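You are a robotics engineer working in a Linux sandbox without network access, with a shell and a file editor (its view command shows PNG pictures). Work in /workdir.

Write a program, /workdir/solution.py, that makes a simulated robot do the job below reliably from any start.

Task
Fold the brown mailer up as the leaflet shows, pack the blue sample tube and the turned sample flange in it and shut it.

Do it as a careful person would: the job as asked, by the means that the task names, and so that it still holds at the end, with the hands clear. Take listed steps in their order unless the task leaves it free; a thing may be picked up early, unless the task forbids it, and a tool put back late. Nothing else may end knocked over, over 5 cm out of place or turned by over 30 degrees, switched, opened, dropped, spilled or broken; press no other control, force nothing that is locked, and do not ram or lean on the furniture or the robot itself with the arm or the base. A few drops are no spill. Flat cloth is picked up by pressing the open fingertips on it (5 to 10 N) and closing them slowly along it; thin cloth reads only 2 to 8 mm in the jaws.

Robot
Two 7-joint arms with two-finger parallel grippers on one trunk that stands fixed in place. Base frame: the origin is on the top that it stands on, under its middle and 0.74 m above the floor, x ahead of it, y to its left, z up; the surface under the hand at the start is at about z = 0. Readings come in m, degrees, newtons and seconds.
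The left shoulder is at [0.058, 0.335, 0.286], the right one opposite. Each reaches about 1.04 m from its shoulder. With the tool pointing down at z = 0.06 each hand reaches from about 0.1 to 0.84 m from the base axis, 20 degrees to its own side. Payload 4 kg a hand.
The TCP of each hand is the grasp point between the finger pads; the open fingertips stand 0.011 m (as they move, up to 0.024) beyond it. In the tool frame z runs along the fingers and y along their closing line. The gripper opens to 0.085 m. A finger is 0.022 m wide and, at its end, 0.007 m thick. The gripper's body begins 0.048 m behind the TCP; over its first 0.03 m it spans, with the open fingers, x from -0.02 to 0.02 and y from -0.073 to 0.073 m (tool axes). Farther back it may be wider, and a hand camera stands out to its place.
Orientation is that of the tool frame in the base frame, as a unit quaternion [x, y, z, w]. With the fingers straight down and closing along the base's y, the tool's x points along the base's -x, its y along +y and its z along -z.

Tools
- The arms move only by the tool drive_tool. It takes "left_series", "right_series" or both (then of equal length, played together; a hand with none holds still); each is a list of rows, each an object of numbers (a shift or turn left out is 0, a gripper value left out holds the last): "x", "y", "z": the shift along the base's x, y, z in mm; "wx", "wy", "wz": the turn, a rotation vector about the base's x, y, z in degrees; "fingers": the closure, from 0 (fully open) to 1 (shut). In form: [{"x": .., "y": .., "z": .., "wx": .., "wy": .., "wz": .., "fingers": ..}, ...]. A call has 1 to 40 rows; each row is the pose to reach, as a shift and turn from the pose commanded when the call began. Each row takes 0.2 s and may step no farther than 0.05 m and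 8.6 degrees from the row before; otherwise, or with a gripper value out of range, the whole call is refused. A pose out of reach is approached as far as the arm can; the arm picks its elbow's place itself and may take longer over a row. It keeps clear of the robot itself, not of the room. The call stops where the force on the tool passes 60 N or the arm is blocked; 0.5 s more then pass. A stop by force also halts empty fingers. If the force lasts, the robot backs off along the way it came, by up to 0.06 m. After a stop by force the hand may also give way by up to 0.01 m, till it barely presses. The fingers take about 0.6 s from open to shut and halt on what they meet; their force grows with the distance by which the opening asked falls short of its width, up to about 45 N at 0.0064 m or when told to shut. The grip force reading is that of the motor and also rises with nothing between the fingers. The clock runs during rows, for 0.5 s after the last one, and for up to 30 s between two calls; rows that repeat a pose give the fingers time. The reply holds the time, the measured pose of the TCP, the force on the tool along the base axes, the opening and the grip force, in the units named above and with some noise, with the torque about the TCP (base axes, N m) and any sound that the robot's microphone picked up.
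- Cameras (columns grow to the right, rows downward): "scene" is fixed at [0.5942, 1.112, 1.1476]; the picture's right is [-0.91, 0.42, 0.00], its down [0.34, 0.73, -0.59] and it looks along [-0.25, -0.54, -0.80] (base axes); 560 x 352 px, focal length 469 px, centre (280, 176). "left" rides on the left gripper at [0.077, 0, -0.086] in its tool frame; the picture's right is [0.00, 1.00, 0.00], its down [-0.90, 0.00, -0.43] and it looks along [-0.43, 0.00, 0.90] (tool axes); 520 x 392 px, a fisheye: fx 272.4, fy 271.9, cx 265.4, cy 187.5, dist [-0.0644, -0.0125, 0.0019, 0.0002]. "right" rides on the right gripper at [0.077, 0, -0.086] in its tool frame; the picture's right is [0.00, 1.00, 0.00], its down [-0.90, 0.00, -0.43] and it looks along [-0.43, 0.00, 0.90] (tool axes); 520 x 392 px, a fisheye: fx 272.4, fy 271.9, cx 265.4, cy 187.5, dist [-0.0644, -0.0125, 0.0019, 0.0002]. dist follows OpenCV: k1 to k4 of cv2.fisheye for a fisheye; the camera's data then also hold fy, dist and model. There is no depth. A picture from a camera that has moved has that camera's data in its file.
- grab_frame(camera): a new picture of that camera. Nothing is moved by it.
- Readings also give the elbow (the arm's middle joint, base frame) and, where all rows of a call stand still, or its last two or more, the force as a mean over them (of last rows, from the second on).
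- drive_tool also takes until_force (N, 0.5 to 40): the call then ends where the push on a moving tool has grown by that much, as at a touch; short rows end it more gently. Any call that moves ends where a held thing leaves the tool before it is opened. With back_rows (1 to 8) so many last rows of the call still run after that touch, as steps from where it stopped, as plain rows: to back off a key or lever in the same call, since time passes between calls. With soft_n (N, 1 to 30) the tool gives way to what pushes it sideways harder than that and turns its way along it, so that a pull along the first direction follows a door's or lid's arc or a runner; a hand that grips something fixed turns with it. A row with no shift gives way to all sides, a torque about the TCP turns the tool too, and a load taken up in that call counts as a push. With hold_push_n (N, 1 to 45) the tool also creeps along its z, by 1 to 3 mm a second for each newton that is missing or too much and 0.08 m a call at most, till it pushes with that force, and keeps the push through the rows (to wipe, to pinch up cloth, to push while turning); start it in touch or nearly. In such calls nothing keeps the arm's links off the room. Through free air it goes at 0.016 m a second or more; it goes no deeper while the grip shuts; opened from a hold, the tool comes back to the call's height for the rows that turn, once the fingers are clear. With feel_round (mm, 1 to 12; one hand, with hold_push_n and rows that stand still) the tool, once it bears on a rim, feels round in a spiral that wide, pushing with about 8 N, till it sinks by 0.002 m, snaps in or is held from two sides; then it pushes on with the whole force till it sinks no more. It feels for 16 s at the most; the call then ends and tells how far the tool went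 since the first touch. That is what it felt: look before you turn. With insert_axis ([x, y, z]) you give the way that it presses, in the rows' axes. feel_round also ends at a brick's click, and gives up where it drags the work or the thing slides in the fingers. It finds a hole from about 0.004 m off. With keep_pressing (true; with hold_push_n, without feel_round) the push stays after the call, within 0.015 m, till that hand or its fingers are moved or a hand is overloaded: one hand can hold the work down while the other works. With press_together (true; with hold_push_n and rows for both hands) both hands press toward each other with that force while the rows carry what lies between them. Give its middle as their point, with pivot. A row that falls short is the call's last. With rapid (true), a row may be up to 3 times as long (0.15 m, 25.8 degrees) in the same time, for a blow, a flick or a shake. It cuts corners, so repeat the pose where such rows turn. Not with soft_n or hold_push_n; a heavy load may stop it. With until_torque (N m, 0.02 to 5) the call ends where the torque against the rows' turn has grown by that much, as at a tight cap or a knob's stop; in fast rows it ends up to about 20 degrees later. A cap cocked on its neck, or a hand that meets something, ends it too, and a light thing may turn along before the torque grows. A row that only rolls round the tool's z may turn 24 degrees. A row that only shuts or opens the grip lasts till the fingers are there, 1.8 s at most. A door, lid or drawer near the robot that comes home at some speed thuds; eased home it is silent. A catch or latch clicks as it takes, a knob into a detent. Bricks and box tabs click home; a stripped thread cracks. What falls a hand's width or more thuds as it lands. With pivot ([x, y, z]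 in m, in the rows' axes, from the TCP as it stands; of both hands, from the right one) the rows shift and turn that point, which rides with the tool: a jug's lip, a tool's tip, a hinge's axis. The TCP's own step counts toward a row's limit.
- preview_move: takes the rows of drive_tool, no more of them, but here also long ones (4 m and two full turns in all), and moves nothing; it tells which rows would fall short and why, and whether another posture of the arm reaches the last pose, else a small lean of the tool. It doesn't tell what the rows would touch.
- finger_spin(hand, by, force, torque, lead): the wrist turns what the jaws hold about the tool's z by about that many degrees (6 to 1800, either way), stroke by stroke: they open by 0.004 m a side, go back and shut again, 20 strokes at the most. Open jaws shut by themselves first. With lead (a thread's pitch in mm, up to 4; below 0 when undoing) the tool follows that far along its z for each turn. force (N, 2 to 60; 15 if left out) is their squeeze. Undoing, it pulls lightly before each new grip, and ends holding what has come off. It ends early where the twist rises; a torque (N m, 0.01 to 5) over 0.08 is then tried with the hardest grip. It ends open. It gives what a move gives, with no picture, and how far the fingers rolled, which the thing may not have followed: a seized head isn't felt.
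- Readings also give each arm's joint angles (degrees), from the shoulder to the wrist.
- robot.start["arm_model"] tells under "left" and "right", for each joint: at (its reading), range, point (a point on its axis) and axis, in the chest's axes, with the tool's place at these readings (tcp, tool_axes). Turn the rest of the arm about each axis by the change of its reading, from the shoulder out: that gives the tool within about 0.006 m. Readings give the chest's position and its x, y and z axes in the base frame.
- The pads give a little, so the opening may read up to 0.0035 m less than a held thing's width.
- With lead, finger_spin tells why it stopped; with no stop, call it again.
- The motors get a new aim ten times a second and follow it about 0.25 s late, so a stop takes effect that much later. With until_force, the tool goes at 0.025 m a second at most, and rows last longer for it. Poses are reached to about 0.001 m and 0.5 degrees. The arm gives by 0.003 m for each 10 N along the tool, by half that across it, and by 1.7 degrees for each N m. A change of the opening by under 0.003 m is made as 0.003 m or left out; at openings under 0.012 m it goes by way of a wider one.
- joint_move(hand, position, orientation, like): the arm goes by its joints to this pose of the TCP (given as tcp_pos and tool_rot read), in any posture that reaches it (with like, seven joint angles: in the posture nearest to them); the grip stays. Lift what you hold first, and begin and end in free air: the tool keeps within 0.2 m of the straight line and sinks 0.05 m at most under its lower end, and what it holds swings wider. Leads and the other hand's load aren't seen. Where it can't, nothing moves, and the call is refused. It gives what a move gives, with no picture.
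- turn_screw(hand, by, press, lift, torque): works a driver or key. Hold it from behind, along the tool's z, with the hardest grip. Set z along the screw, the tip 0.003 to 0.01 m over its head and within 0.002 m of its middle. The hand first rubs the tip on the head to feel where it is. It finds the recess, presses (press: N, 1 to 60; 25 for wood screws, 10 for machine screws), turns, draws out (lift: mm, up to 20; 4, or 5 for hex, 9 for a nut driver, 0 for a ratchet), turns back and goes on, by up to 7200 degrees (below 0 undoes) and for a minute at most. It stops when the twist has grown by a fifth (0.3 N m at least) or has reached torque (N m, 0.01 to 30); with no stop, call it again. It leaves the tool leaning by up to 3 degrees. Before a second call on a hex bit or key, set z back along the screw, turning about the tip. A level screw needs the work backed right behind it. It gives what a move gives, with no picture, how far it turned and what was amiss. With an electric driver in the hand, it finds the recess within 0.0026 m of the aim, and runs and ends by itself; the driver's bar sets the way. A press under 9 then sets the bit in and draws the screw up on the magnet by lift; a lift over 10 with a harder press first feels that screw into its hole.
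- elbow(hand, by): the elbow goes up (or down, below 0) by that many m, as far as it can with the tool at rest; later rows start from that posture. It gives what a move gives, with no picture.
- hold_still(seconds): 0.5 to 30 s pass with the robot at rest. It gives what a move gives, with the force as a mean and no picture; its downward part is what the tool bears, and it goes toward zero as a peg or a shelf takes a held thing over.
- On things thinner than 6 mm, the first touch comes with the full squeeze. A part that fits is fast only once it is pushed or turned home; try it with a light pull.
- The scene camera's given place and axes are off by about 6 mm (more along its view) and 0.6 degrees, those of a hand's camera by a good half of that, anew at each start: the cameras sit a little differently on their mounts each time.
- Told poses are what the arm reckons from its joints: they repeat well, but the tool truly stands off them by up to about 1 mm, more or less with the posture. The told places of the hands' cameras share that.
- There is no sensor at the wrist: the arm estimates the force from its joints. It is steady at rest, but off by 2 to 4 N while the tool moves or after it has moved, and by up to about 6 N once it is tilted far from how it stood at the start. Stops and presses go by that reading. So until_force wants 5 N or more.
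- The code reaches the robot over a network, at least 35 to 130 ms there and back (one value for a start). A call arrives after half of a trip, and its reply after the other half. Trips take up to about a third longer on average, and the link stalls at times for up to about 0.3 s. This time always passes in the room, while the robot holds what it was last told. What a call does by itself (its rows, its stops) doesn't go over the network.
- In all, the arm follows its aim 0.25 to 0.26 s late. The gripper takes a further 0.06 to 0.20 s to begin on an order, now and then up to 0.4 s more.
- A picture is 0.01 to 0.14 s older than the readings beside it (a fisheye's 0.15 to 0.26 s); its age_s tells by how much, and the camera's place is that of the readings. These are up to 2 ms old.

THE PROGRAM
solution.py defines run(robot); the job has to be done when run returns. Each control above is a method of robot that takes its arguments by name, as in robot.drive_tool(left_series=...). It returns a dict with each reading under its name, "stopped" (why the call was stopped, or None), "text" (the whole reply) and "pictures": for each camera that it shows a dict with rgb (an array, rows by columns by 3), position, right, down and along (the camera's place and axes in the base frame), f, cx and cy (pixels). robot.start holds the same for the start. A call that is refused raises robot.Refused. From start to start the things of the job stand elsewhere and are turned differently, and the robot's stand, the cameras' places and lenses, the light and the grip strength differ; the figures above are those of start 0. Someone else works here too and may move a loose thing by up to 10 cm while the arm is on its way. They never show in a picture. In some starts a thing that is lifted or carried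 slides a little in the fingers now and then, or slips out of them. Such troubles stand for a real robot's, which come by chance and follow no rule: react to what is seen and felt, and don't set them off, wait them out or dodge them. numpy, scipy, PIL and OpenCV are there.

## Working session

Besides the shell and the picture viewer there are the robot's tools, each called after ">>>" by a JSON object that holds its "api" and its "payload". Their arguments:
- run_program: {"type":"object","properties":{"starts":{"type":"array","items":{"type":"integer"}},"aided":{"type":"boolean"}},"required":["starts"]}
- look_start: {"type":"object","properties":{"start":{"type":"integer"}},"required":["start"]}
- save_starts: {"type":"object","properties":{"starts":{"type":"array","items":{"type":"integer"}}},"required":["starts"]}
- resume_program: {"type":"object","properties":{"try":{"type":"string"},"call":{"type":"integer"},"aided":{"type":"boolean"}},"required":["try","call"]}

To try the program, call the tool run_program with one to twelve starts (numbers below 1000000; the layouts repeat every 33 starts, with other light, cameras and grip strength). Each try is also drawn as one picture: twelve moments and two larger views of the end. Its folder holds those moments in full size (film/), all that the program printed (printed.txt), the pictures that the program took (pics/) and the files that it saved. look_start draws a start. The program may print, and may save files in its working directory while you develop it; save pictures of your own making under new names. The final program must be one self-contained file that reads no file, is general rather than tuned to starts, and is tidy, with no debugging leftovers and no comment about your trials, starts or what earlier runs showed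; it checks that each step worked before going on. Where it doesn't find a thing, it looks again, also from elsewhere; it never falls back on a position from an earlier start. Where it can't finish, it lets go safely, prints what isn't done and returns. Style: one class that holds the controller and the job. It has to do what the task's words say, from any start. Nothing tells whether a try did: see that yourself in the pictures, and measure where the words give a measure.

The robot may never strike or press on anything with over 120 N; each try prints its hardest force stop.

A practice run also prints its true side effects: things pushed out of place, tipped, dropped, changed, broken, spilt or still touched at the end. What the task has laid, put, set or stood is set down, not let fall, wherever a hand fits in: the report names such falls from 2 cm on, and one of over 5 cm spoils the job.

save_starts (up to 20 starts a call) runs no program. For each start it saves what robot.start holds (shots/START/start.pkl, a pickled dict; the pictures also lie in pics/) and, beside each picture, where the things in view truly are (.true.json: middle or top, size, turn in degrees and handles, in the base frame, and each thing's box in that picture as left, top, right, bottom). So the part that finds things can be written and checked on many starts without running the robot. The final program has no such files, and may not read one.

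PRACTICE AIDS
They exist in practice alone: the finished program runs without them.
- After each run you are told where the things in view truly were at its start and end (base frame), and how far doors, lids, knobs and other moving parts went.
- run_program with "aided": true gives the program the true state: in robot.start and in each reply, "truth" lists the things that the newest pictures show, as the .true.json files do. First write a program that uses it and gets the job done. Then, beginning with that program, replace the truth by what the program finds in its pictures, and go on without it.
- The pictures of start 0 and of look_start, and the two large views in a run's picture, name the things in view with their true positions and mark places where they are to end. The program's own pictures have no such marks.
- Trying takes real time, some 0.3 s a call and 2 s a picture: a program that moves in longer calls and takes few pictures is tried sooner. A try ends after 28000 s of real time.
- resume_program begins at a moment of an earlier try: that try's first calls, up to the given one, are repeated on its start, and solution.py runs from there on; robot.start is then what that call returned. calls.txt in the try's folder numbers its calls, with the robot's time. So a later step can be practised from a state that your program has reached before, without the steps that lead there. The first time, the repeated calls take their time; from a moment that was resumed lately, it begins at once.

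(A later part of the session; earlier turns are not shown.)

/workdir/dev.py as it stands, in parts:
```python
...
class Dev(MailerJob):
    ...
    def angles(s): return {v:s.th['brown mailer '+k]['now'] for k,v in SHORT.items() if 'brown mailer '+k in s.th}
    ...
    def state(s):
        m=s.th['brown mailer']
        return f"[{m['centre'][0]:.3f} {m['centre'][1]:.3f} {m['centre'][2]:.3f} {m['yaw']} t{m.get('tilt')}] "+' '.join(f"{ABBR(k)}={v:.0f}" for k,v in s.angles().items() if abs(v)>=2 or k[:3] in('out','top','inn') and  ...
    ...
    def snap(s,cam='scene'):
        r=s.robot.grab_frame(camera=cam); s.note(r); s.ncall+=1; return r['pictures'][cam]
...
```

```bash
cd /workdir && cat src/f_items.py dev.py x.py build.py sub.py t6.py fake.py
```

```text
    # ---- The things to pack

    @staticmethod
    def item_grip(name, lean):
        """The key, in a thing's own frame, at which the fingers hold it across its middle."""
        rot = attitude((1, 0), (lean, 0))
        height = 3 + 11 * abs(rot[2, 0])
        return Key(np.array([0, 0, 10]) + rot[:, 2] * (height - 10) / rot[2, 2], rot, ITEM_WIDTHS[name], 10)

    def grip_slack(self, hand, name, key, poses, spare):
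        """Slack for holding a thing at many poses, with the fingers some mm wider than it."""
        slack = []
        for height in (0.0, 0.07):
            position, rot = tool_pose(poses, key)
            slack.append(self.reach(hand, position + height * UP, rot, key.gap + spare)[1])
        return np.minimum(*slack)

    def open_slack(self, name, key, poses, spare):
        """Clearance of the open hand at a thing from the standing card and from the other thing."""
        position, rot = tool_pose(poses, key)
        centres, radii = hand_balls(key.gap + spare)
        balls = position[:, None] + centres @ np.swapaxes(rot, -1, -2)
        cloud = np.vstack([placed(self.pose, card_points(self.shape, 10)), 9 * UP])
        others = {other: pose for other, pose in self.items.items() if other != name}
        return (np.minimum(cKDTree(cloud[cloud[:, 2] > 0.008]).query(balls)[0],
                           self.item_distance(balls, others)) - radii).min(-1) + 0.008

    def best_transfer(self, name, targets, costs, inside):
        """(hand, key, pose as gripped, target) for taking a thing to one of some poses, or None."""
        turns = np.arange(0, 360, 180 if name == "tube" else 20)
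        starts = self.items[name] + np.outer(np.radians(turns), UP)
        best = (np.inf, None)
        for lean in (0, 12, -12, 25, -25, 40, -40):
            key = self.item_grip(name, lean)
            room = self.open_slack(name, key, starts, 26)
            target_room = self.open_slack(name, key, targets, 8) + 0.02 * inside
            for hand in HANDS:
                first = self.risk(np.minimum(self.grip_slack(hand, name, key, starts, 26), 2 * room))
                last = self.risk(np.minimum(self.grip_slack(hand, name, key, targets, 8), target_room)) + costs
                cost = first.min() + last.min() + abs(lean) * (1.0 if inside else 0.3)
                if cost < best[0]:
                    best = (cost, (hand, key, starts[first.argmin()], targets[last.argmin()]))
        return best[1]

    def transfer(self, name, targets, costs, inside=False):
        """Pick a thing up and set it down at one of some poses. False if that has to be tried again."""
        choice = self.best_transfer(name, targets, costs, inside)
        if choice is None:
            raise Failed(f"no hand can take the {name} to where it has to go")
        hand, key, start, target = choice
        spare = key._replace(gap=key.gap + 26)
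        position, rot = tool_pose(start, spare)
        self.approach(hand, [raised(spare, 70), spare], start[None], start)
        if self.refind(name, hand):
            start = self.items[name] + wrap(start - self.items[name]) * (UP if name == "flange" else 0)
            if name == "tube" and abs(wrap(start[2] - choice[2][2])) > np.pi / 2:
                start = start + np.pi * UP
            if np.linalg.norm((start - choice[2])[:2]) > 0.015 or abs(wrap(start[2] - choice[2][2])) > 0.2:
                return False
        else:
            return False
        position, rot = tool_pose(start, key)
        self.drive({hand: [(*tool_pose(start, raised(spare, 30)), spare.gap, 0.03),
                           (*tool_pose(start, spare), spare.gap, 0.01),
                           (position, rot, key.gap + 4, 0.006)]})
        self.move(hand, gap=key.gap - 8)
        self.move(hand, position + 0.03 * UP, pace=0.01)
        if abs(self.opening(hand) - key.gap + 1) > 5:
            self.move(hand, position + 0.003 * UP, pace=0.01)
            return self.release(hand, spare.gap, False)
        half, radius = ITEM_SIZES[name]
        body = np.outer(np.linspace(-half, half, 5), [1, 0, 0]) + 0.01 * UP
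        self.load = hand, (placed(start, body) - position) @ rot, np.full(5, radius)
        del self.items[name]
        try:
            return self.set_down(hand, name, key, target, inside)
        finally:
            self.load = None

    def set_down(self, hand, name, key, target, inside):
        position, rot = tool_pose(target, key)
        position = position + inside * CARD / 1000 * UP
        self.approach(hand, [raised(key._replace(gap=self.gap[hand]), 85 if inside else 30), key], target[None], target)
        self.move(hand, position + 0.012 * UP, pace=0.015)
        self.move(hand, position - 0.0015 * UP, pace=0.004)
        self.items[name], self.load = target, None
        return self.release(hand, key.gap + 8, True)

    def release(self, hand, gap, outcome):
        self.move(hand, gap=gap)
        self.move(hand, self.aim[hand][0] + 0.08 * UP, pace=0.025)
        return outcome

    def put_aside(self, name, swept):
        """Set a thing down on a free spot of the table that the mailer will not come near."""
        spots = self.grid.reshape(*GRID, 3)[:, :, ::3].reshape(-1, 3)
        middles = spots * [1, 1, 0]
        others = {other: pose for other, pose in self.items.items() if other != name}
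        reach = sum(ITEM_SIZES[name])
        room = np.minimum.reduce([self.table_margin(middles), self.room_distance(middles) - 0.02,
                                  self.trunk_distance(middles) - 0.03, self.item_distance(middles, others) - 0.03]) - reach
        nearness = np.full(len(spots), np.inf)
        for poses, footprint in [(self.pose[None], self.footprint([self.shape]))] + swept:
            cloud = np.vstack(placed(poses, np.pad(footprint.data[::3], ((0, 0), (0, 1)))))
            distance = cKDTree(cloud).query(middles, distance_upper_bound=0.2)[0] - reach
            room = np.minimum(room, distance + 0.03) if nearness[0] == np.inf else room
            nearness = np.minimum(nearness, np.minimum(distance, 0.2))
        good = (room > 0.03) & (nearness > min(0.04, nearness[room > 0.03].max(initial=0) - 0.01))
        costs = (60 * np.linalg.norm(spots[:, :2] - self.items[name][:2], axis=1)
                 + 400 * np.maximum(0.12 - nearness, 0) + 400 * np.maximum(0.08 - room, 0))
        self.transfer(name, spots[good], costs[good])

    def pack(self, name):
        """Lay the tube aslant in one half of the mailer, or the flange beside it."""
        side = 1
        places = [(-0.028 * side, 0.0, np.radians(-35 * side + flip)) for flip in (0, 180)] if name == "tube" else \
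            [(0.022 * side, 0.022, np.radians(flip)) for flip in (0, 180)]
        return self.transfer(name, composed(self.pose, np.array(places)), np.zeros(len(places)), True)
import pickle, time
np.set_printoptions(precision=3,suppress=True,linewidth=200)
SHORT={'front wall':'front','back wall':'back','lid':'lid','tuck flap':'tuck','left front ear':'front ear-','right front ear':'front ear+','left back ear':'back ear-','right back ear':'back ear+','left outer wall':'outer-','left wall top':'top-','left inner wall':'inner-','right outer wall':'outer+','right wall top':'top+','right inner wall':'inner+','left lid wing':'wing-','right lid wing':'wing+'}
ABBR=lambda k:''.join(w[0] for w in k.rstrip('+-').split())+(k[-1] if k[-1] in '+-' else '') if k not in('tuck','lid') else k
L=lambda v:','.join(str(int(x)) for x in np.round(v))
class Dev(MailerJob):
    def __init__(s,robot,table=(0.35,-0.05,0.)):
        if 'arm_model' not in robot.start:
            robot.start['arm_model']=ARM_MODEL
        super().__init__(robot); s.th={}; s.note(robot.start); s.table=np.array(table); s.ncall=0; s.trace=False; s.said=[]
        for h in HANDS: s.gap[h]=min(OPEN,max(0,s.opening(h)))
    def note(s,rep):
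        for t in rep.get('truth') or []: s.th[t['name']]=t
    def call(s,control,**kw):
        r=super().call(control,**kw); s.note(r); s.ncall+=1
        with open('log.txt','a') as f:
            f.write(f"{s.ncall} {control} t{r['clock']} {[ (k,len(v)) for k,v in kw.items() if k.endswith('series')]} stop={r['stopped']}\n")
            for h in HANDS:
                if h+'_series' in kw or control!='drive_tool': f.write(f"    {h} {r[h+'_tcp_pos']} {r[h+'_tool_rot']} q{r[h+'_joint angles']} F{r[h+'_wrist_force']} op{r[h+'_opening']} ff{r[h+'_finger_force']}\n")
            if 'brown mailer' in s.th: f.write('    '+s.state()+'\n')
        extra=[l for l in r['text'].splitlines() if any(w in l.lower() for w in('click','thud','sound','crack','stop'))]
        if extra: print('   !!',r['clock'],' | '.join(extra)[:200])
        return r
    def tpose(s,n): t=s.th[n]; return np.array([*t['centre'][:2],np.radians(t['yaw'])])
    def angles(s): return {v:s.th['brown mailer '+k]['now'] for k,v in SHORT.items() if 'brown mailer '+k in s.th}
    def sync(s):
        s.pose=s.tpose('brown mailer')
        if 'leaflet' in s.th: s.leaflet=s.tpose('leaflet')
    def state(s):
        m=s.th['brown mailer']
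        return f"[{m['centre'][0]:.3f} {m['centre'][1]:.3f} {m['centre'][2]:.3f} {m['yaw']} t{m.get('tilt')}] "+' '.join(f"{ABBR(k)}={v:.0f}" for k,v in s.angles().items() if abs(v)>=2 or k[:3] in('out','top','inn') and s.trace)
    def tip(s,h):
        p,R=s.measured(h); return local(s.pose,p+R[:,2]*tip_reach(max(0,s.opening(h)))/1000)*1000
    def say(s,h,txt=''):
        now=s.state().split(); new=[w for w in now if w not in s.said]; s.said=now
        print(f"{s.ncall}",txt,L(s.tip(h)),'op%.0f'%s.opening(h),'F',L(s.force(h)@spin(s.pose[2])),'H%.0f'%s.force(OTHER[h])[2],' '.join(new))
    def snap(s,cam='scene'):
        r=s.robot.grab_frame(camera=cam); s.note(r); s.ncall+=1; return r['pictures'][cam]
ARM_MODEL={'left': {'at': [7.13, 23.69, -30.42, 92.24, 12.74, 67.53, 139.65], 'range': [[-175.0, 175.0], [-126.0, 126.0], [-175.0, 175.0], [2.0, 145.0], [-175.0, 175.0], [-117.0, 117.0], [-175.0, 175.0]], 'point': [[0.06, 0.33, -0.1283], [0.0607, 0.3353, 0.0], [0.1453, 0.3312, 0.1927], [0.2256, 0.3156, 0.3866], [0.3688, 0.1859, 0.3083], [0.4434, 0.1224, 0.2678], [0.4433, 0.1223, 0.1004]], 'axis': [[0.0, 0.0, -1.0], [0.1241, 0.9923, 0.0], [0.3987, -0.0499, 0.9157], [0.5671, 0.7981, -0.2034], [0.7046, -0.598, -0.382], [0.6472, 0.7623, 0.0003], [0.0004, 0.0001, -1.0]], 'slides': [False, False, False, False, False, False, False], 'tcp': [0.4434, 0.1223, -0.0417], 'tool_axes': [[-1.0, -0.0004, -0.0004], [-0.0004, 1.0, 0.0001], [0.0004, 0.0001, -1.0]]}, 'right': {'at': [121.11, -31.62, 74.22, 100.91, 30.32, 88.72, 129.78], 'range': [[-175.0, 175.0], [-126.0, 126.0], [-175.0, 175.0], [2.0, 145.0], [-175.0, 175.0], [-117.0, 117.0], [-175.0, 175.0]], 'point': [[0.06, -0.33, -0.1283], [0.0646, -0.3272, 0.0], [0.1271, -0.4184, 0.1792], [0.1799, -0.5092, 0.3616], [0.3091, -0.3456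, 0.3604], [0.3768, -0.2641, 0.3581], [0.3768, -0.2639, 0.1907]], 'axis': [[0.0, 0.0, 1.0], [-0.8561, -0.5167, 0.0], [-0.2709, 0.4488, -0.8516], [-0.6563, 0.5611, 0.5045], [-0.6402, -0.7679, 0.0212], [-0.7681, 0.6403, -0.0003], [-0.001, -0.0007, 1.0]], 'slides': [False, False, False, False, False, False, False], 'tcp': [0.377, -0.2638, 0.0486], 'tool_axes': [[-1.0, 0.0006, -0.001], [0.0006, 1.0, 0.0007], [0.001, 0.0007, -1.0]]}}
def _setup(s,table=(0.35,-0.05,0.),leaflet=(0.579,-0.062,-87),clutter=[(0.52,0.5,0.04)]):
    s.table=np.array(table); s.leaflet=np.array([leaflet[0],leaflet[1],np.radians(leaflet[2])]); s.clutter=clutter
    s.items={k:s.tpose(n) for k,n in (('tube','blue sample tube'),('flange','turned sample flange')) if n in s.th}
    s.sync()
Dev.setup=_setup
def _locate(s):
    old=s.pose.copy(); s.sync(); d=s.pose-old
    print(s.ncall,'locate: off',(d[:2]*1000).round(),np.degrees(wrap(d[2])).round(1),s.state())
Dev.locate=_locate
def _stroke(s,hand,keys):
    if not s.trace or len(keys)<4: return MailerJob.stroke(s,hand,keys)
    drive=s.drive; n=[0,0]
    def one(ways,**o):
        if len(ways)>1 or n[1]: return drive(ways,**o)
        for h,w in ways.items():
            for g in w:
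                n[1]=1; ok=drive({h:[g]},**o); n[0]+=1; n[1]=0
                s.say(h,f"k{n[0]}{np.round(local(s.pose,g[0]+g[1][:,2]*tip_reach(g[2])/1000)*1000).astype(int).tolist()}".replace(' ',''))
                if not ok: return False
        return True
    s.drive=one
    try: MailerJob.stroke(s,hand,keys)
    finally: del s.drive
Dev.stroke=_stroke
def _go(j,ks,trace=(),folds=None):
    folds=folds or j.folds()
    j.shape=folds[ks[0]].shapes[0]
    for k in ks:
        j.trace=k in trace; sl,ch=j.fold_slack(folds[k],j.pose[None])
        if sl[0]<0.012:
            if not hasattr(j,'stages'): j.survey(folds)
            w,keys,hold=j.bring(k,folds[k])
        else: w,keys,hold=ch[0]
        print(j.ncall,folds[k].name,w,'slack',sl,L(keys[0].tip),'hold',L(hold.tip),L(hold.rot[:,0]*100),L(hold.rot[:,2]*100))
        j.perform(folds[k],w,keys,hold); j.locate()
Dev.go=_go
def _folds(j):
    folds=[j.front_fold({})]; folds.append(j.back_fold(folds[-1].shapes[-1]))
    for g in (-1,1):
        for s in (1,-1): folds.append(j.ear_fold(folds[-1].shapes[-1],s,g))
    folds.append(j.side_fold(folds[-1].shapes[-1],-1,False)); folds.append(j.lock_fold(folds[-1].shapes[-1],-1))
    folds.append(j.side_fold(folds[-1].shapes[-1],1,True))
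    for s in (1,-1): folds.append(j.wing_fold(folds[-1].shapes[-1],s))
    folds.append(j.tuck_fold(folds[-1].shapes[-1])); folds.append(j.lid_fold(folds[-1].shapes[-1]))
    return folds
Dev.folds=_folds
NAMES={'tube':'blue sample tube','flange':'turned sample flange'}
def _refind(s,name,hand):
    s.items[name]=s.tpose(NAMES[name]); return True
Dev.refind=_refind
for _n in ('push','lead','put_aside','pack'):
    def _w(s,*a,_n=_n):
        print(s.ncall,f"t{s.reading['clock']:.0f}",_n,[x if isinstance(x,str) or x is None else x[-1] for x in a if isinstance(x,str) or x is None or (isinstance(x,np.ndarray) and x.ndim==2)]); return getattr(MailerJob,_n)(s,*a)
    setattr(Dev,_n,_w)
def run(robot):
    j=Dev(robot); j.setup(); j.trace=True; j.holder='left'; j.gap={'left':0,'right':40}
    h='right'; j.snap('right'); j.say(h)
    rot=attitude((0,-1))
    j.stroke(h,[Key((-100,0,85),rot,40),Key((-100,0,80),rot,0)])
    for z in (70,67,65,63,61,59,57,55,75):
        j.stroke(h,[Key((-100,0,z),rot,0,4)]); j.say(h,f'z{z}')
    j.move('left',gap=40); j.move('left',j.aim['left'][0]+0.09*UP); j.move(h,j.aim[h][0]+0.05*UP); j.snap('right'); j.say(h); print(j.angles())
import sys,glob
# usage: build.py [devfile]  -> solution.py
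parts=[open(f).read().rstrip('\n') for f in sorted(glob.glob('src/[a-y]_*.py'))]
txt=parts[0]+'\n\n\n'+'\n\n'.join(parts[1:])+'\n'
open('lib.py','w').write(txt)
if len(sys.argv)>1:
    for f in sys.argv[1:]: txt+='\n\n'+open(f).read()
    open('solution.py','w').write(txt)
def sub(f,a,b,n=1):
    t=open(f).read(); assert t.count(a)>=1,(f,a); open(f,'w').write(t.replace(a,b) if n==0 else t.replace(a,b,n))
def cut(f,a,b,new):
    t=open(f).read(); i=t.index(a); k=t.index(b,i) if b else len(t); open(f,'w').write(t[:i]+new+t[k:])
from fake import *
import dev_off
j=make(20,(0.35,-0.05,0)); j.items={}
F=dev_off.folds(j)
G=np.array([[x,y,np.radians(a)] for x in np.arange(0.1,0.6,0.04) for y in np.arange(-0.55,0.5,0.05) for a in range(0,360,15)])
for k in range(6,13):
    f=F[k]; hs=j.usable_holds(f); sl,ch=j.fold_slack(f,G)
    print(k,f.name,[len(h) for h in hs],'ok',(sl>0.01).sum(),(sl>0.025).sum(),'here',j.fold_slack(f,np.array([[0.38,-0.324,np.radians(88)]]))[0])
for k in F[12].strokes[0]+F[11].strokes[0]+F[9].strokes[0]: print(np.round(k.tip),np.round(k.rot[:,2],2),round(k.gap),k.then)
"""kinematic stand-in for offline planning tests"""
from off import *
from kin import Arm
class Fake:
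    class Refused(Exception): pass
    def __init__(s,i):
        s.start=pickle.load(open(f'shots/{i}/start.pkl','rb')); st=s.start
        s.arm={h:Arm(st['arm_model'][h],np.array(st['chest position'])) for h in HANDS}
        s.q={h:np.radians(st[h+'_joint angles']) for h in HANDS}
        s.cmd={h:(np.array(st[h+'_tcp_pos']),Rotation.from_quat(st[h+'_tool_rot']).as_matrix()) for h in HANDS}
        s.gap={h:85. for h in HANDS}; s.t=0; s.width=0; s.worst=0; s.job=None; s.warn=[]
    def ik(s,h,p,R,n=3):
        a=s.arm[h]; q=s.q[h]
        for _ in range(n):
            x,Q,P,A=a.fk(q); e=np.r_[p-x,Rotation.from_matrix(R@Q.T).as_rotvec()]; J=np.r_[np.cross(A,x-P).T,A.T]
            q=q+J.T@np.linalg.solve(J@J.T+1e-6*np.eye(6),e)
        over=np.maximum(q-a.lim[:,1],a.lim[:,0]-q)
        if over.max()>0: s.warn.append((round(s.t),h,int(over.argmax())+1,round(np.degrees(over.max()))))
        s.q[h]=q
    def reply(s):
        r={'clock':s.t,'stopped':None,'text':''}
        for h in HANDS:
            p,R=s.cmd[h]; deep=max(0,0.002+0.011*abs(R[2,0])-(p+R[:,2]*tip_reach(s.gap[h])/1000)[2])
            r[h+'_tcp_pos']=p+deep*UP*0; r[h+'_tool_rot']=Rotation.from_matrix(R).as_quat(); r[h+'_wrist_force']=[0,0,3000*deep]
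            r[h+'_opening']=max(s.gap[h],s.width)/1000; r[h+'_finger_force']=20.; r[h+'_joint angles']=np.degrees(s.q[h]); r[h+'_elbow']=s.arm[h].fk(s.q[h])[2][3]
        return r
    def drive_tool(s,**kw):
        for h in HANDS:
            rows=kw.get(h+'_series')
            if not rows: continue
            assert 1<=len(rows)<=40; p0,R0=s.cmd[h]
            for r in rows:
                p=p0+np.array([r['x'],r['y'],r['z']])/1000; R=Rotation.from_rotvec([r['wx'],r['wy'],r['wz']],degrees=True).as_matrix()@R0
                assert np.linalg.norm(p-s.cmd[h][0])<=0.05 and Rotation.from_matrix(R@s.cmd[h][1].T).magnitude()<=np.radians(8.6)
                s.ik(h,p,R,2); s.cmd[h]=(p,R); s.gap[h]=85*(1-r['fingers'])
            n=len(rows)
        s.t+=0.2*n+0.6; return s.reply()
    def hold_still(s,seconds): s.t+=seconds; return s.reply()
    def canon(s,h):
        a=s.job.joints(h,*s.cmd[h])[0]; side=1 if h=='left' else -1
        s.q[h]=np.array([-side*a[0],a[1],0,a[2],-side*a[3],a[4],side*a[5]]); s.ik(h,*s.cmd[h])
    def elbow(s,hand,by): s.canon(hand); s.t+=1.5; return s.reply()
    def joint_move(s,hand,position,orientation,like): s.canon(hand); s.t+=6; return s.reply()
class Off(MailerJob):
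    verbose=True
    def log(s,*a):
        if s.verbose: print(f't{s.robot.t:.0f}',*a,flush=True)
    def locate(s): pass
    def refind(s,name,hand): s.robot.width=ITEM_WIDTHS[name]; return True
    def release(s,*a): s.robot.width=0; return super().release(*a)
    def push(s,h,k,i,w,t): s.log('push' if i is not None else 'rub',h,np.round(k.tip),w[-1]); super().push(h,k,i,w,t); s.pose=s.pose+s.random.normal(size=3)*[0.001,0.001,0.003]*len(w)*1.2
    def lead(s,w): s.log('lead',w[-1]); super().lead(w)
    def set_down(s,h,n,k,t,i): s.log('set',n,h,k.rot[:,2],t); return super().set_down(h,n,k,t,i)
def make(i,table,clutter=()):
    r=Fake(i); j=Off(r); r.job=j; th=truth(i)
    P=lambda n:np.array([*th[n]['centre'][:2],np.radians(th[n]['yaw'])])
    j.leaflet=P('leaflet'); j.pose=P('brown mailer'); j.table=np.array(table); j.clutter=list(clutter)
    j.items={k:P(n) for k,n in (('tube','blue sample tube'),('flange','turned sample flange')) if n in th}
    for h in HANDS: j.straighten(h)
    return j
```

View /workdir/start0/pics/000_scene.png

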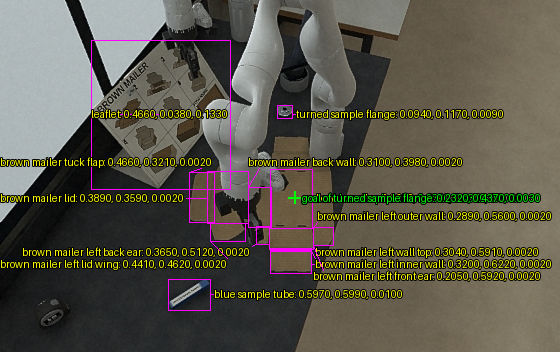

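```bash
cd /workdir && cat > x.py <<'E'
def run(robot):
    j=Dev(robot); j.setup(); j.items['flange']=np.array([0.051,-0.65,0]); j.items['tube']=np.array([0.227,0.211,np.radians(-104)])
    j.snap('right'); print(j.state())
    j.go([8],trace=(8,))
    print(j.sounds, j.angles())
E
python build.py dev.py x.py && cat dev_off.py && python t6.py | head -8; tail -3 runs/042_start20/calls.txt
```

```text
def folds(j):
    folds=[j.front_fold({})]; folds.append(j.back_fold(folds[-1].shapes[-1]))
    for g in (-1,1):
        for s in (1,-1): folds.append(j.ear_fold(folds[-1].shapes[-1],s,g))
    folds.append(j.side_fold(folds[-1].shapes[-1],-1,False)); folds.append(j.lock_fold(folds[-1].shapes[-1],-1))
    folds.append(j.side_fold(folds[-1].shapes[-1],1,True))
    for s in (1,-1): folds.append(j.wing_fold(folds[-1].shapes[-1],s))
    folds.append(j.tuck_fold(folds[-1].shapes[-1])); folds.append(j.lid_fold(folds[-1].shapes[-1]))
    return folds
6 side wall- [33] ok 352 0 here [0.019]
7 inner wall- [4] ok 189 82 here [0.022]
8 side wall+ [2] ok 90 0 here [0.014]
9 wing+ [9] ok 475 0 here [0.]
10 wing- [7] ok 479 0 here [0.011]
11 tuck flap [0, 0, 0, 0] ok 0 0 here [0.]
12 lid [0, 0] ok 0 0 here [0.]
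[  0. 129. 203.] [-0.   -0.53 -0.85] 82 None
252 573.0 s drive_tool
253 573.9 s drive_tool
254 574.0 s grab_frame
```

>>> {"api": "resume_program", "payload": {"try": "042_start20", "call": 254, "aided": true}}

```text
start 20: the program ran to its end; ended at 643 s after 44 calls; force stops 0; side effects: none; picture: runs/043_start20/film.png
truly, at the start (base frame, m): brown mailer middle [0.242, -0.069, 0.002], turned -166.0 degrees; blue sample tube middle [0.227, 0.211, 0.01], turned -104.0 degrees; brown mailer inside top [0.243, -0.073, 0.003], turned -166.0 degrees; turned sample flange middle [0.01, -0.205, 0.009], turned 124.0 degrees; brown mailer left front ear middle [0.342, 0.048, 0.002], turned to -0.0 degrees (shut 90.0, open 0.0); leaflet middle [0.579, -0.062, 0.133], turned -87.0 degrees; brown mailer left inner wall middle [0.439, -0.019, 0.002], turned to 0.0 degrees (shut 90.0, open 0.0); brown mailer left wall top middle [0.406, -0.027, 0.002], turned to 0.0 degrees (shut 90.0, open 0.0); brown mailer left outer wall middle [0.372, -0.036, 0.002], turned to -0.0 degrees (shut 90.0, open 0.0); brown mailer left lid wing middle [0.398, -0.215, 0.002], turned to 0.0 degrees (shut 90.0, open 0.0); brown mailer lid middle [0.286, -0.243, 0.002], turned to -0.0 degrees (shut 90.0, open 0.0); brown mailer tuck flap middle [0.307, -0.326, 0.002], turned to -0.0 degrees (shut 90.0, open 0.0); brown mailer front wall middle [0.219, 0.018, 0.002], turned to 0.0 degrees (shut 90.0, open 0.0); brown mailer left back ear middle [0.386, -0.125, 0.002], turned to 0.0 degrees (shut 90.0, open 0.0); brown mailer back wall middle [0.264, -0.157, 0.002], turned to -0.0 degrees (shut 90.0, open 0.0); brown mailer right lid wing middle [0.174, -0.272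, 0.002], turned to 0.0 degrees (shut 90.0, open 0.0)
truly, at the end (base frame, m): brown mailer middle [0.38, -0.324, 0.002], turned 88.0 degrees; blue sample tube middle [0.227, 0.211, 0.01], turned -104.0 degrees; brown mailer inside top [0.376, -0.324, 0.003], turned 88.0 degrees; turned sample flange middle [0.051, -0.65, 0.009], turned 79.0 degrees; brown mailer left wall top middle [0.376, -0.425, 0.065], turned to 89.1 degrees (shut 90.0, open 0.0); brown mailer left inner wall middle [0.377, -0.421, 0.034], turned to 90.3 degrees (shut 90.0, open 0.0); brown mailer right lid wing middle [0.3, -0.206, 0.117], turned to 0.1 degrees (shut 90.0, open 0.0); brown mailer left outer wall middle [0.376, -0.428, 0.033], turned to 89.5 degrees (shut 90.0, open 0.0); brown mailer left back ear middle [0.343, -0.423, 0.032], turned to 89.5 degrees (shut 90.0, open 0.0); brown mailer lid middle [0.296, -0.321, 0.117], turned to -23.7 degrees (shut 90.0, open 0.0); brown mailer front wall middle [0.441, -0.327, 0.033], turned to 87.6 degrees (shut 90.0, open 0.0); brown mailer back wall middle [0.321, -0.322, 0.033], turned to 88.9 degrees (shut 90.0, open 0.0); brown mailer left lid wing middle [0.291, -0.437, 0.117], turned to 0.1 degrees (shut 90.0, open 0.0); brown mailer right front ear middle [0.419, -0.221, 0.033], turned to 79.2 degrees (shut 90.0, open 0.0); brown mailer right back ear middle [0.35, -0.215, 0.032], turned to 71.6 degrees (shut 90.0, open 0.0); brown mailer right inner wall middle [0.387, -0.144, 0.042], turned to 60.2 degrees (shut 90.0, open 0.0)
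truly, parts that move: brown mailer left front ear turns from 90 (shut) to 0 (open) degrees: -0 at the start, -0 to 89.5 on the way, 89.5 at the end; brown mailer left inner wall turns from 90 (shut) to 0 (open) degrees: 0 at the start, 0 to 101.5 on the way, 90.3 at the end; brown mailer left wall top turns from 90 (shut) to 0 (open) degrees: 0 at the start, 0 to 89.5 on the way, 89.1 at the end; brown mailer left outer wall turns from 90 (shut) to 0 (open) degrees: -0 at the start, -0 to 89.6 on the way, 89.5 at the end; brown mailer left lid wing turns from 90 (shut) to 0 (open) degrees: 0 at the start, 0 to 0.1 on the way, 0.1 at the end; brown mailer lid turns from 90 (shut) to 0 (open) degrees: -0 at the start, -23.7 to -0 on the way, -23.7 at the end; brown mailer tuck flap turns from 90 (shut) to 0 (open) degrees: -0 at the start, -0 to 11 on the way, 11 at the end; brown mailer front wall turns from 90 (shut) to 0 (open) degrees: 0 at the start, 0 to 87.7 on the way, 87.6 at the end
0 be+=72 o-=90 t-=89 i-=90
1 side wall+ left slack [0.014] 258,-2,30 hold -45,-5,3 -87,50,0 0,0,-100
11 k1[258,-2,-2] 258,-2,0 op0 F 2,3,4 H20 [0.380 -0.324 0.002 88.0 t0] f=88 b=87 lid=-24 tuck=11 fe+=79 be-=90 be+=72 o-=90 t-=89 i-=90 o+=0 t+=0 i+=0
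12 k2[238,-2,-1] 240,-2,0 op0 F 5,1,5 H20 
13 k3[238,-2,-1] 243,-2,0 op0 F 8,2,6 H20 b=88
14 k4[237,-2,11] 242,-2,9 op0 F 8,2,-1 H20 o+=1 t+=3 i+=3
15 k5[232,-2,29] 236,-2,28 op0 F 6,1,1 H20 o+=0 t+=13 i+=13
16 k6[221,-2,44] 224,-3,44 op0 F 6,3,1 H20 o+=-0 t+=15 i+=30
17 k7[207,-2,52] 207,-2,52 op0 F 4,1,1 H20 o+=0 i+=50
18 k8[253,-2,48] 252,-2,49 op0 F 1,0,0 H20 o+=-0 t+=2 i+=21
19 k9[256,-2,2] 256,-2,2 op0 F 1,2,0 H20 o+=0
20 k10[234,-2,3] 235,-2,3 op0 F 3,1,0 H20 o+=-0 t+=4 i+=28
21 k11[222,-2,20] 223,-2,21 op0 F 1,3,0 H20 o+=6 t+=6 i+=31
22 k12[210,-2,44] 210,-2,44 op0 F 1,3,0 H20 o+=13 t+=9 i+=36
23 k13[190,-2,70] 190,-2,69 op0 F 2,3,2 H20 b=87 o+=20 t+=14 i+=46
24 k14[169,-2,86] 169,-3,86 op0 F 3,2,-1 H20 b=85 be+=74 o+=26 t+=16 i+=52
25 k15[158,-2,91] 158,-2,91 op35 F 3,3,1 H20 b=86 be+=73 o+=20 t+=14
26 k16[140,-2,92] 140,-2,92 op56 F 2,2,1 H20 b=87 be+=72 o+=18 t+=16 i+=62
27 k17[112,-2,88] 112,-2,89 op56 F 3,3,1 H20 b=86 be+=73 o+=21 t+=17 i+=87
28 k18[93,-2,73] 93,-2,74 op56 F 3,2,1 H20 b=87 o+=20 t+=16 i+=112
29 k19[84,-2,56] 85,-2,56 op53 F 2,3,0 H20 b=89 fe+=84 be+=84 o+=9 t+=4 i+=60
30 k20[86,-2,45] 86,-2,45 op47 F 1,3,-1 H20 
31 k21[88,-2,34] 88,-2,34 op40 F 0,2,0 H20 fe+=86 be+=86
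32 k22[90,-2,22] 90,-2,22 op37 F 2,3,1 H20 
33 k23[92,-2,12] 92,-2,12 op30 F 2,2,0 H20 fe+=87 be+=88
34 k24[97,-2,11] 97,-2,11 op18 F 1,1,0 H20 fe+=88
35 k25[100,-2,10] 100,-2,10 op3 F 2,2,0 H20 fe+=93 be+=93
36 k26[100,-2,13] 99,-2,14 op80 F 0,2,-1 H20 fe+=79 be+=72
37 k27[100,-2,89] 100,-2,89 op80 F 0,1,0 H19 
38 k28[100,-2,84] 100,-2,84 op0 F 0,1,0 H20 
39 k29[100,-2,69] 100,-2,69 op0 F 2,2,1 H19 
40 k30[100,-2,53] 100,-2,53 op0 F 1,1,-1 H19 
41 k31[100,-2,69] 99,-2,69 op0 F 1,2,1 H20 
42 k32[100,-2,119] 100,-2,120 op0 F 2,2,0 H20 
   !! 642.3 stopped in row 3 (right hand): the held thing left the tool; the commanded pose is now the measured one
44 locate: off [1. 3.] 0.0 [0.380 -0.324 0.002 88.0 t0] f=88 b=89 lid=-24 tuck=11 fe+=79 be-=90 be+=72 o-=90 t-=89 i-=90 o+=9 t+=4 i+=60
[] {'front': 87.6, 'back': 88.9, 'lid': -23.7, 'tuck': 11.0, 'front ear+': 79.2, 'back ear-': 89.5, 'back ear+': 71.6, 'outer-': 89.5, 'top-': 89.1, 'inner-': 90.3, 'outer+': 8.8, 'top+': 4.3, 'inner+': 60.2, 'wing-': 0.1, 'wing+': 0.1}
```

```bash
cd /workdir && grep -l "side wall" runs/*/printed.txt; for r in 036 037 038 039; do echo == $r; cut -c1-170 runs/${r}_start20/printed.txt | head -42; done
```

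```text
runs/027_start20/printed.txt
runs/028_start20/printed.txt
runs/030_start20/printed.txt
runs/031_start20/printed.txt
runs/035_start20/printed.txt
runs/039_start20/printed.txt
runs/043_start20/printed.txt
== 036
2 t491 lead [array([ 0.385, -0.323,  1.571])]
12 locate: off [ 0. -1.] 0.0 [0.385 -0.324 0.002 90.0 t0] f=85 b=72 lid=-24 tuck=11 fe-=82 fe+=79 be-=73 be+=71 o-=48 t-=23 i-=60
12 inner wall- right slack [0.035] -210,-2,121 hold 102,36,30 0,-100,0 0,0,-100
[0.385 -0.324 0.002 90.0 t0] f=85 b=72 lid=-24 tuck=11 fe-=82 fe+=79 be-=73 be+=71 o-=48 t-=23 i-=60 o+=0
17  101,36,95 op40 F 2,1,1 H0 [0.385 -0.324 0.002 90.0 t0] f=85 b=72 lid=-24 tuck=11 fe-=82 fe+=79 be-=73 be+=71 o-=48 t-=23 i-=60 o+=0 t+=0 i+=0
[0.381 -0.323 0.002 89.0 t0] f=85 b=87 lid=-24 tuck=11 fe-=81 fe+=79 be-=83 be+=89 o-=48 t-=23 i-=60 o+=0 t+=0 i+=0
22  -211,-2,121 op72 F -3,-1,0 H4 [0.381 -0.323 89.0 b=87 fe-=81 be-=83 be+=89
23 k1[-206,-2,69] -205,-1,69 op72 F -2,-1,0 H4 o-=45
24 k2[-145,-2,71] -145,-2,72 op72 F -3,-1,0 H4 fe-=82 be-=84 o-=50 i-=62
25 k3[-116,-2,69] -117,-2,70 op72 F -2,-1,0 H4 fe-=84 be-=86 o-=62 t-=25 i-=65
26 k4[-95,-2,63] -95,-2,64 op64 F -4,-2,0 H4 fe-=85 be-=87 o-=68 t-=28 i-=71
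27 k5[-84,-2,57] -85,-2,57 op55 F -4,-1,2 H4 fe-=88 be-=89 o-=83 i-=72
28 k6[-86,-2,46] -85,-2,46 op46 F -3,0,1 H4 fe-=89 be+=90 o-=86 t-=34 i-=85
29 k7[-90,-2,38] -89,-2,38 op36 F -1,1,2 H4 f=82 be+=89 t-=38 i-=99
   !! 543.0 stopped in row 2 (right hand): the held thing left the tool; the commanded pose is now the measured one
31 k8[-95,-2,32] -95,-2,31 op22 F 1,0,2 H3 -0.324 f=83 be-=90 o-=90 t-=42 i-=117
32 k9[-99,-2,29] -98,-2,29 op15 F 2,1,-1 H3 fe-=90 t-=45 i-=125
33 k10[-100,-2,28] -100,-3,28 op10 F 0,0,1 H4 t-=56 i-=123
34 k11[-100,-2,30] -100,-2,30 op84 F -1,1,2 H4 fe-=89 be-=89 o-=86 t-=37 i-=99
35 k12[-100,-2,110] -101,-2,110 op84 F -2,1,-1 H4 [0.380 88.0 fe-=81 be-=84 be+=88 o-=50 t-=26 i-=70
37 locate: off [-5.  0.] -2.0 [0.380 -0.324 0.002 88.0 t0] f=83 b=78 lid=-24 tuck=11 fe-=81 fe+=79 be-=77 be+=72 o-=50 t-=26 i-=70 o+=0 t+=0 i+=0
== 037
0  -100,-8,28 op10 F 0,0,1 H4 [0.381 -0.324 0.002 89.0 t0] b=87 fe-=90 fe+=79 be-=90 be+=89 o-=90 t-=56 i-=123 o+=0 t+=0 i+=0
1  -100,-8,28 op10 F 0,0,1 H4 
2 down -100,-8,28 op9 F 0,2,8 H4 t-=58 i-=121
3 down -100,-8,28 op9 F 1,4,16 H4 t-=59 i-=120
4 down -100,-8,28 op9 F 1,5,23 H3 t-=60
5 down -100,-8,28 op9 F 1,7,31 H3 i-=119
6 down -100,-9,25 op9 F 2,4,33 H3 t-=61 i-=118
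7 down -100,-9,22 op10 F 1,5,33 H3 t-=62
clock: 550.8
left_tcp_pos: [0.3612, -0.2226, 0.0456]
left_tool_rot: [0.992, -0.001, -0.123, 0.002]
left_wrist_force: [-2.1, -2.9, 3.3]
left_ft_torque: [-0.15, 0.25, 0.21]
left_opening: 0.0033
left_finger_force: 16.3
left_joint angles: [48.8, 65.9, -19.7, 48.2, 6.1, 74.8, -60.2]
left_elbow: [0.3172, 0.0449, 0.4599]
right_tcp_pos: [0.3883, -0.4241, 0.0468]
right_tool_rot: [1.0, -0.003, 0.002, -0.001]
right_wrist_force: [-5.1, 1.3, 33.0]
right_ft_torque: [0.17, -0.02, -0.14]
right_opening: 0.0096
right_finger_force: 21.2
right_joint angles: [-0.9, 32.2, 21.0, 126.4, -26.6, 25.5, 42.8]
right_elbow: [0.2862, -0.3391, 0.641]
right joints allow a turn about the tool's z of: [250.0, -230.0]
chest position: [0.0001, 0.0001, 0.2857]
chest axes: [[1.0, 0.0, 0.0004], [0.0, 1.0, -0.0005], [-0.0004, 0.0005, 1.0]]
8 open -100,-9,24 op40 F -1,1,1 H4 fe-=89 be-=89 o-=89 t-=51 i-=108
== 038
1  -100,-8,28 op10 F 0,0,1 H4 [0.381 -0.324 0.002 89.0 t0] b=87 fe-=90 fe+=79 be-=90 be+=89 o-=90 t-=56 i-=123 o+=0 t+=0 i+=0
2 open -100,-8,28 op18 F 1,1,2 H4 t-=52 i-=119
3 leant -101,25,32 op19 F -2,-2,1 H5 [0.370 -0.328 83.0 f=83 be+=83 t-=43 i-=123
4 12 -102,25,32 op16 F -5,-2,0 H5 -0.327 t-=49
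5 z26 -102,25,29 op14 F -5,0,10 H5 be+=84 t-=52 i-=122
6 z23 -102,25,26 op14 F -3,-1,10 H5 t-=54
7 z20 -102,25,23 op14 F -4,0,10 H5 t-=55 i-=121
8 z17 -103,25,21 op14 F -4,0,13 H5 t-=56
9 z14 -103,24,21 op14 F -5,1,19 H5 t-=57
10 z11 -103,24,16 op14 F -6,0,14 H5 t-=58 i-=120
11 z8 -103,24,15 op14 F -6,1,20 H5 t-=59
12 z5 -103,24,14 op14 F -5,2,26 H5 t-=60 i-=119
13 open -103,23,17 op40 F -2,0,2 H5 t-=53 i-=110
== 039
0 side wall- right slack [0.019] -258,-2,30 hold 45,-5,3 50,87,0 0,0,-100
   !! 490.1 stopped in row 4 (left hand): the held thing left the tool; the commanded pose is now the measured one
21 locate: off [ 0. -3.] 0.0 [0.385 -0.321 0.002 90.0 t0] f=78 b=72 lid=-24 fe-=78 fe+=79 be-=74 be+=71 o-=52 t-=29 i-=17
21 t491 lead [array([ 0.385, -0.321,  1.571])]
34 locate: off [-1. -1.] 0.0 [0.384 -0.322 0.002 90.0 t0] f=85 b=72 lid=-24 tuck=11 fe-=82 fe+=79 be-=73 be+=71 o-=49 t-=29 i-=17
34 inner wall- right slack [0.035] -210,-2,121 hold 102,36,30 0,-100,0 0,0,-100
44 k1[-206,-2,69] -205,-2,69 op72 F -2,-1,1 H7 [0.382 -0.321 0.002 89.0 t0] f=85 b=86 lid=-24 tuck=11 fe-=82 fe+=79 be-=83 be+=89 o-=47 t-=29 i-=17 o+=0 t+=0 i+=0
45 k2[-145,-2,71] -145,-1,71 op72 F -2,-1,0 H6 fe-=85 be-=87 o-=69 t-=33 i-=18
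46 k3[-116,-2,69] -117,-2,69 op72 F -4,-1,0 H6 fe-=88 be-=89 o-=85 t-=35 i-=19
47 k4[-95,-2,63] -95,-2,63 op64 F -3,-2,3 H6 fe-=90 be-=90 o-=90 t-=46 i-=25
48 k5[-84,-2,57] -85,-1,58 op54 F -4,-2,2 H6 t-=59 i-=30
49 k6[-86,-2,46] -85,-1,46 op47 F -2,-1,3 H6 be-=89 o-=89 t-=79 i-=34
50 k7[-90,-2,38] -89,-2,38 op37 F -1,1,3 H6 fe-=89 o-=88 t-=87 i-=47
51 k8[-95,-2,32] -94,-2,33 op24 F 1,1,3 H6 -0.322 f=84 o-=89 i-=68
52 k9[-99,-2,29] -97,-2,31 op19 F 4,1,6 H6 t-=88 i-=77
53 k10[-100,-2,28] -97,-2,31 op18 F 6,2,8 H6 be+=88 t-=85 i-=81
54 k11[-100,-2,30] -100,-2,30 op84 F 0,0,1 H6 o-=86 t-=72 i-=62
55 k12[-100,-2,110] -100,-1,111 op84 F 0,0,-1 H6 -0.323 fe-=82 be-=84 o-=52 t-=48 i-=41
57 locate: off [-3. -1.] -1.0 [0.381 -0.323 0.002 89.0 t0] f=84 b=78 lid=-24 tuck=11 fe-=82 fe+=79 be-=78 be+=72 o-=52 t-=48 i-=41 o+=0 t+=0 i+=0
```

```bash
cd /workdir && for r in 031 032 033; do echo == $r; cut -c1-170 runs/${r}_start20/printed.txt | head -36; done
```

```text
== 031
0 side wall- right slack [0.015] -258,-2,30 hold 45,-5,3 87,-50,0 0,0,-100
9 k1[-258,-2,-2] -258,-2,0 op0 F 0,1,5 H15 [0.385 -0.321 0.002 90.0 t0] f=80 b=77 lid=-24 fe-=78 fe+=79 be-=73 be+=71 o-=0 t-=-0 i-=0 o+=0 t+=0
10 k2[-238,-2,-1] -240,-2,0 op0 F -5,1,1 H16 
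11 k3[-238,-2,-1] -243,-2,0 op0 F -10,1,1 H16 o-=-0 t-=0
12 k4[-237,-2,11] -241,-2,13 op0 F -10,2,-1 H16 o-=0 t-=6 i-=6
13 k5[-232,-2,29] -236,-3,30 op0 F -7,1,2 H16 o-=1 t-=13 i-=13
14 k6[-221,-2,44] -223,-3,46 op0 F -7,1,2 H15 o-=0 t-=22 i-=24
15 k7[-207,-2,52] -210,-3,55 op0 F -8,-1,5 H16 o-=-0 i-=39
16 k8[-253,-2,48] -253,-2,48 op0 F -1,-1,0 H15 o-=0 t-=6 i-=14
17 k9[-256,-2,2] -256,-2,2 op0 F -1,0,0 H15 
18 k10[-234,-2,3] -235,-2,4 op0 F -5,0,0 H16 o-=-0 t-=11 i-=21
19 k11[-222,-2,20] -223,-2,21 op0 F -3,0,-1 H15 o-=6 t-=13 i-=24
20 k12[-210,-2,44] -210,-2,44 op0 F -3,0,-2 H16 o-=13 t-=16 i-=27
21 k13[-190,-2,70] -190,-2,70 op0 F -3,0,-1 H16 o-=26 t-=18 i-=29
22 k14[-169,-2,86] -169,-2,86 op0 F -4,-1,-1 H15 o-=40 i-=30
23 k15[-158,-2,91] -158,-2,92 op35 F -5,-1,1 H15 f=79 b=74 fe-=80 be-=77 o-=55 t-=17 i-=28
24 k16[-140,-2,92] -140,-2,93 op56 F -4,0,1 H16 b=72 fe-=84 be-=82 o-=70
25 k17[-112,-2,88] -112,-2,89 op56 F -4,0,0 H15 fe-=88 be-=88 o-=86
26 k18[-93,-2,73] -93,-2,74 op56 F -4,-1,2 H15 fe-=104 be-=99 o-=93 t-=26 i-=36
27 k19[-84,-2,56] -84,-2,57 op53 F -3,0,2 H15 fe-=106 be-=104 t-=50 i-=38
28 k20[-86,-2,45] -85,-3,47 op47 F -3,0,4 H15 f=78 fe-=103 be-=100 t-=42 i-=69
29 k21[-90,-2,37] -88,-3,43 op38 F 1,-1,12 H15 fe-=98 be-=96 o-=92 t-=33 i-=93
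30 k22[-95,-2,31] -91,-3,42 op34 F 6,3,24 H15 fe-=91 be-=91 o-=90 t-=29 i-=105
31 k23[-99,-2,28] -92,-3,42 op32 F 10,3,29 H15 fe-=89 be-=89 o-=89 t-=28 i-=108
32 k24[-100,-2,27] -93,-3,42 op32 F 12,4,32 H15 
33 k25[-100,-2,27] -93,-3,39 op47 F 11,2,25 H15 b=73 t-=29 i-=107
   !! 486.4 stopped in row 3 (left hand): the held thing left the tool; the commanded pose is now the measured one
35 k26[-100,-2,84] -100,-2,84 op40 F -2,0,0 H2 -0.323 fe-=82 be-=80 o-=64 t-=27 i-=72
35 k27[-100,-2,84] -100,-2,84 op40 F -2,0,0 H2 
36 locate: off [ 0. -5.] 0.0 [0.385 -0.323 0.002 90.0 t0] f=78 b=73 lid=-24 fe-=82 fe+=79 be-=80 be+=71 o-=64 t-=27 i-=72 o+=0 t+=0
== 032
14 in -30,-32,28 op0 F 2,-6,16 H38 [0.242 -0.046 0.002 146.0 t0] f=143 fe-=-15 fe+=-15
15 dwell 2 -30,-30,25 op0 F 2,-4,12 H38 145.0 f=147 fe-=-28 fe+=-28
16 out -31,-100,50 op0 F 1,0,0 H38 f=81 fe-=-10 fe+=-10
17 3s -31,-100,50 op0 F 0,0,0 H38 146.0
80.9
19 in -31,-30,26 op0 F 1,-5,15 H38 f=146 fe-=-23 fe+=-23
20 dwell 2 -31,-29,25 op0 F 1,-4,13 H38 f=147 fe-=-28 fe+=-28
21 out -30,-99,50 op0 F 1,1,0 H38 f=86 fe-=-12 fe+=-12
22 3s -31,-99,50 op0 F 1,2,0 H38 f=85
85.4
24 in -31,-30,26 op0 F 1,-5,12 H38 f=146 fe-=-24 fe+=-24
25 dwell 5 -31,-29,25 op0 F 1,-4,12 H37 145.0 f=147 fe-=-30 fe+=-30
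26 out -30,-99,50 op0 F 0,0,-1 H38 f=88 fe-=-14 fe+=-14
27 3s -31,-100,50 op0 F 0,1,0 H38 146.0
87.6
29 in -31,-30,26 op0 F 3,-4,13 H38 f=146 fe-=-25 fe+=-25
30 dwell 10 -31,-29,24 op0 F 3,-3,10 H37 -0.047 145.0 f=149 fe-=-35 fe+=-35
31 out -31,-100,51 op0 F 0,2,-1 H38 f=89 fe-=-17 fe+=-17
32 3s -31,-100,51 op0 F 0,2,-1 H38 
88.7
34 in -31,-29,26 op0 F 1,-3,12 H38 [0.243 f=147 fe-=-28 fe+=-28
35 dwell 20 -32,-28,25 op0 F 0,-2,11 H38 f=148 fe-=-34 fe+=-34
36 out -31,-100,50 op0 F 2,2,-1 H37 f=89 fe-=-17 fe+=-17
37 3s -31,-100,51 op0 F 1,0,0 H37 
88.7
39 in -31,-29,26 op0 F 1,-5,12 H37 f=147 fe-=-28 fe+=-28
40 dwell 30 -31,-28,24 op0 F 1,-4,10 H37 f=149 fe-=-37 fe+=-37
41 out -31,-100,51 op0 F 0,1,0 H37 f=89 fe-=-19 fe+=-19
42 3s -31,-100,51 op0 F 0,1,0 H37 
89.0
89.0
== 033
2 inner wall- right slack [0.039] -151,-2,131 hold 102,0,62 100,0,0 0,0,-100
[0.385 -0.323 0.002 90.0 t0] f=78 b=73 lid=-24 fe-=78 fe+=79 be-=74 be+=71 o-=51 t-=24 i-=61
4  102,0,132 op85 F 0,1,0 H-1 [0.385 -0.323 0.002 90.0 t0] f=78 b=73 lid=-24 fe-=78 fe+=79 be-=74 be+=71 o-=51 t-=24 i-=61 o+=0 t+=0
[0.385 -0.323 0.002 90.0 t0] f=92 b=89 lid=-24 fe-=78 fe+=80 be-=74 be+=72 o-=51 t-=23 i-=60 o+=0 t+=0 i+=0
9  -151,-2,131 op74 F -1,-1,0 H6 f=92 b=90 fe+=80 be+=72 o-=43 t-=23 i-=60 i+=0
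10 k1[-146,-2,80] -145,-2,80 op74 F -2,-1,1 H6 fe-=88 be-=86
11 k2[-117,-2,72] -119,-2,74 op72 F -8,0,5 H6 fe+=79 o-=44 t-=29 i-=61
12 k3[-95,-2,66] -95,-2,67 op68 F -3,-2,1 H6 -0.311 fe-=89 fe+=90 be-=84 o-=68 t-=28 i-=64
13 k4[-84,-2,57] -84,-2,57 op54 F -4,0,3 H6 o-=71 t-=30 i-=78
   !! 517.5 stopped in row 3 (right hand): the held thing left the tool; the commanded pose is now the measured one
   !! 519.0 stopped in row 1 (right hand): the held thing left the tool; the commanded pose is now the measured one
   !! 520.4 stopped in row 1 (right hand): the held thing left the tool; the commanded pose is now the measured one
   !! 521.9 stopped in row 1 (right hand): the held thing left the tool; the commanded pose is now the measured one
18 k5[-86,-2,46] -83,-3,51 op49 F 2,-2,11 H1 [0.386 -0.319 89.0 f=90 fe+=78 be-=104 be+=71 o-=83 t-=21 i-=92
18 k6[-86,-2,46] -83,-3,51 op49 F 2,-2,11 H1 
18 k7[-86,-2,46] -83,-3,51 op49 F 2,-2,11 H1 
18 k8[-86,-2,46] -83,-3,51 op49 F 2,-2,11 H1 
18 k9[-86,-2,46] -83,-3,51 op49 F 2,-2,11 H1 
19 k10[-90,-2,38] -86,-3,48 op48 F 10,2,24 H1 [0.387 -0.327 fe-=90 fe+=72 be-=117 be+=57 o-=90 t-=8 i-=105
20 k11[-95,-2,32] -89,-4,49 op47 F 10,3,35 H1 -0.331 90.0 f=89 fe-=110 fe+=70 be-=118 be+=54 o-=91 t-=12 i-=102
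21 k12[-99,-2,29] -92,-5,49 op47 F 12,3,39 H1 [0.388 -0.334 fe-=112 fe+=69 be-=116 be+=52 t-=13 i-=103
22 k13[-100,-2,28] -93,-5,47 op46 F 13,2,40 H1 fe-=111 be-=115 be+=51 i-=105
23 k14[-100,-2,28] -93,-5,45 op45 F 9,3,41 H0 fe-=110 be-=112 t-=16
   !! 528.8 stopped in row 1 (right hand): the held thing left the tool; the commanded pose is now the measured one
25 k15[-100,-2,47] -100,-2,47 op40 F -1,0,1 H0 [0.386 -0.338 0.003 89.0 t1] fe-=89 be-=89 be+=57 o-=88 t-=34 i-=94 o+=1
26 k16[-100,-2,66] -100,-2,66 op40 F -2,-1,-1 H0 [0.387 0.012 t5] fe+=72 be-=88 o-=84 i-=92 o+=5
27 k17[-100,-2,85] -100,-2,85 op40 F -2,-2,-1 H0 0.018 t9] fe+=73 be-=87 o-=80 t-=32 i-=87 o+=7 t+=1
27 k18[-100,-2,85] -100,-2,85 op40 F -2,-2,-1 H0 
29 locate: off [  3. -14.] 0.0 [0.388 -0.337 0.019 90.0 t8] f=87 b=81 lid=-24 fe-=88 fe+=72 be-=87 be+=57 o-=80 t-=32 i-=86 o+=6 t+=1 i+=0
```

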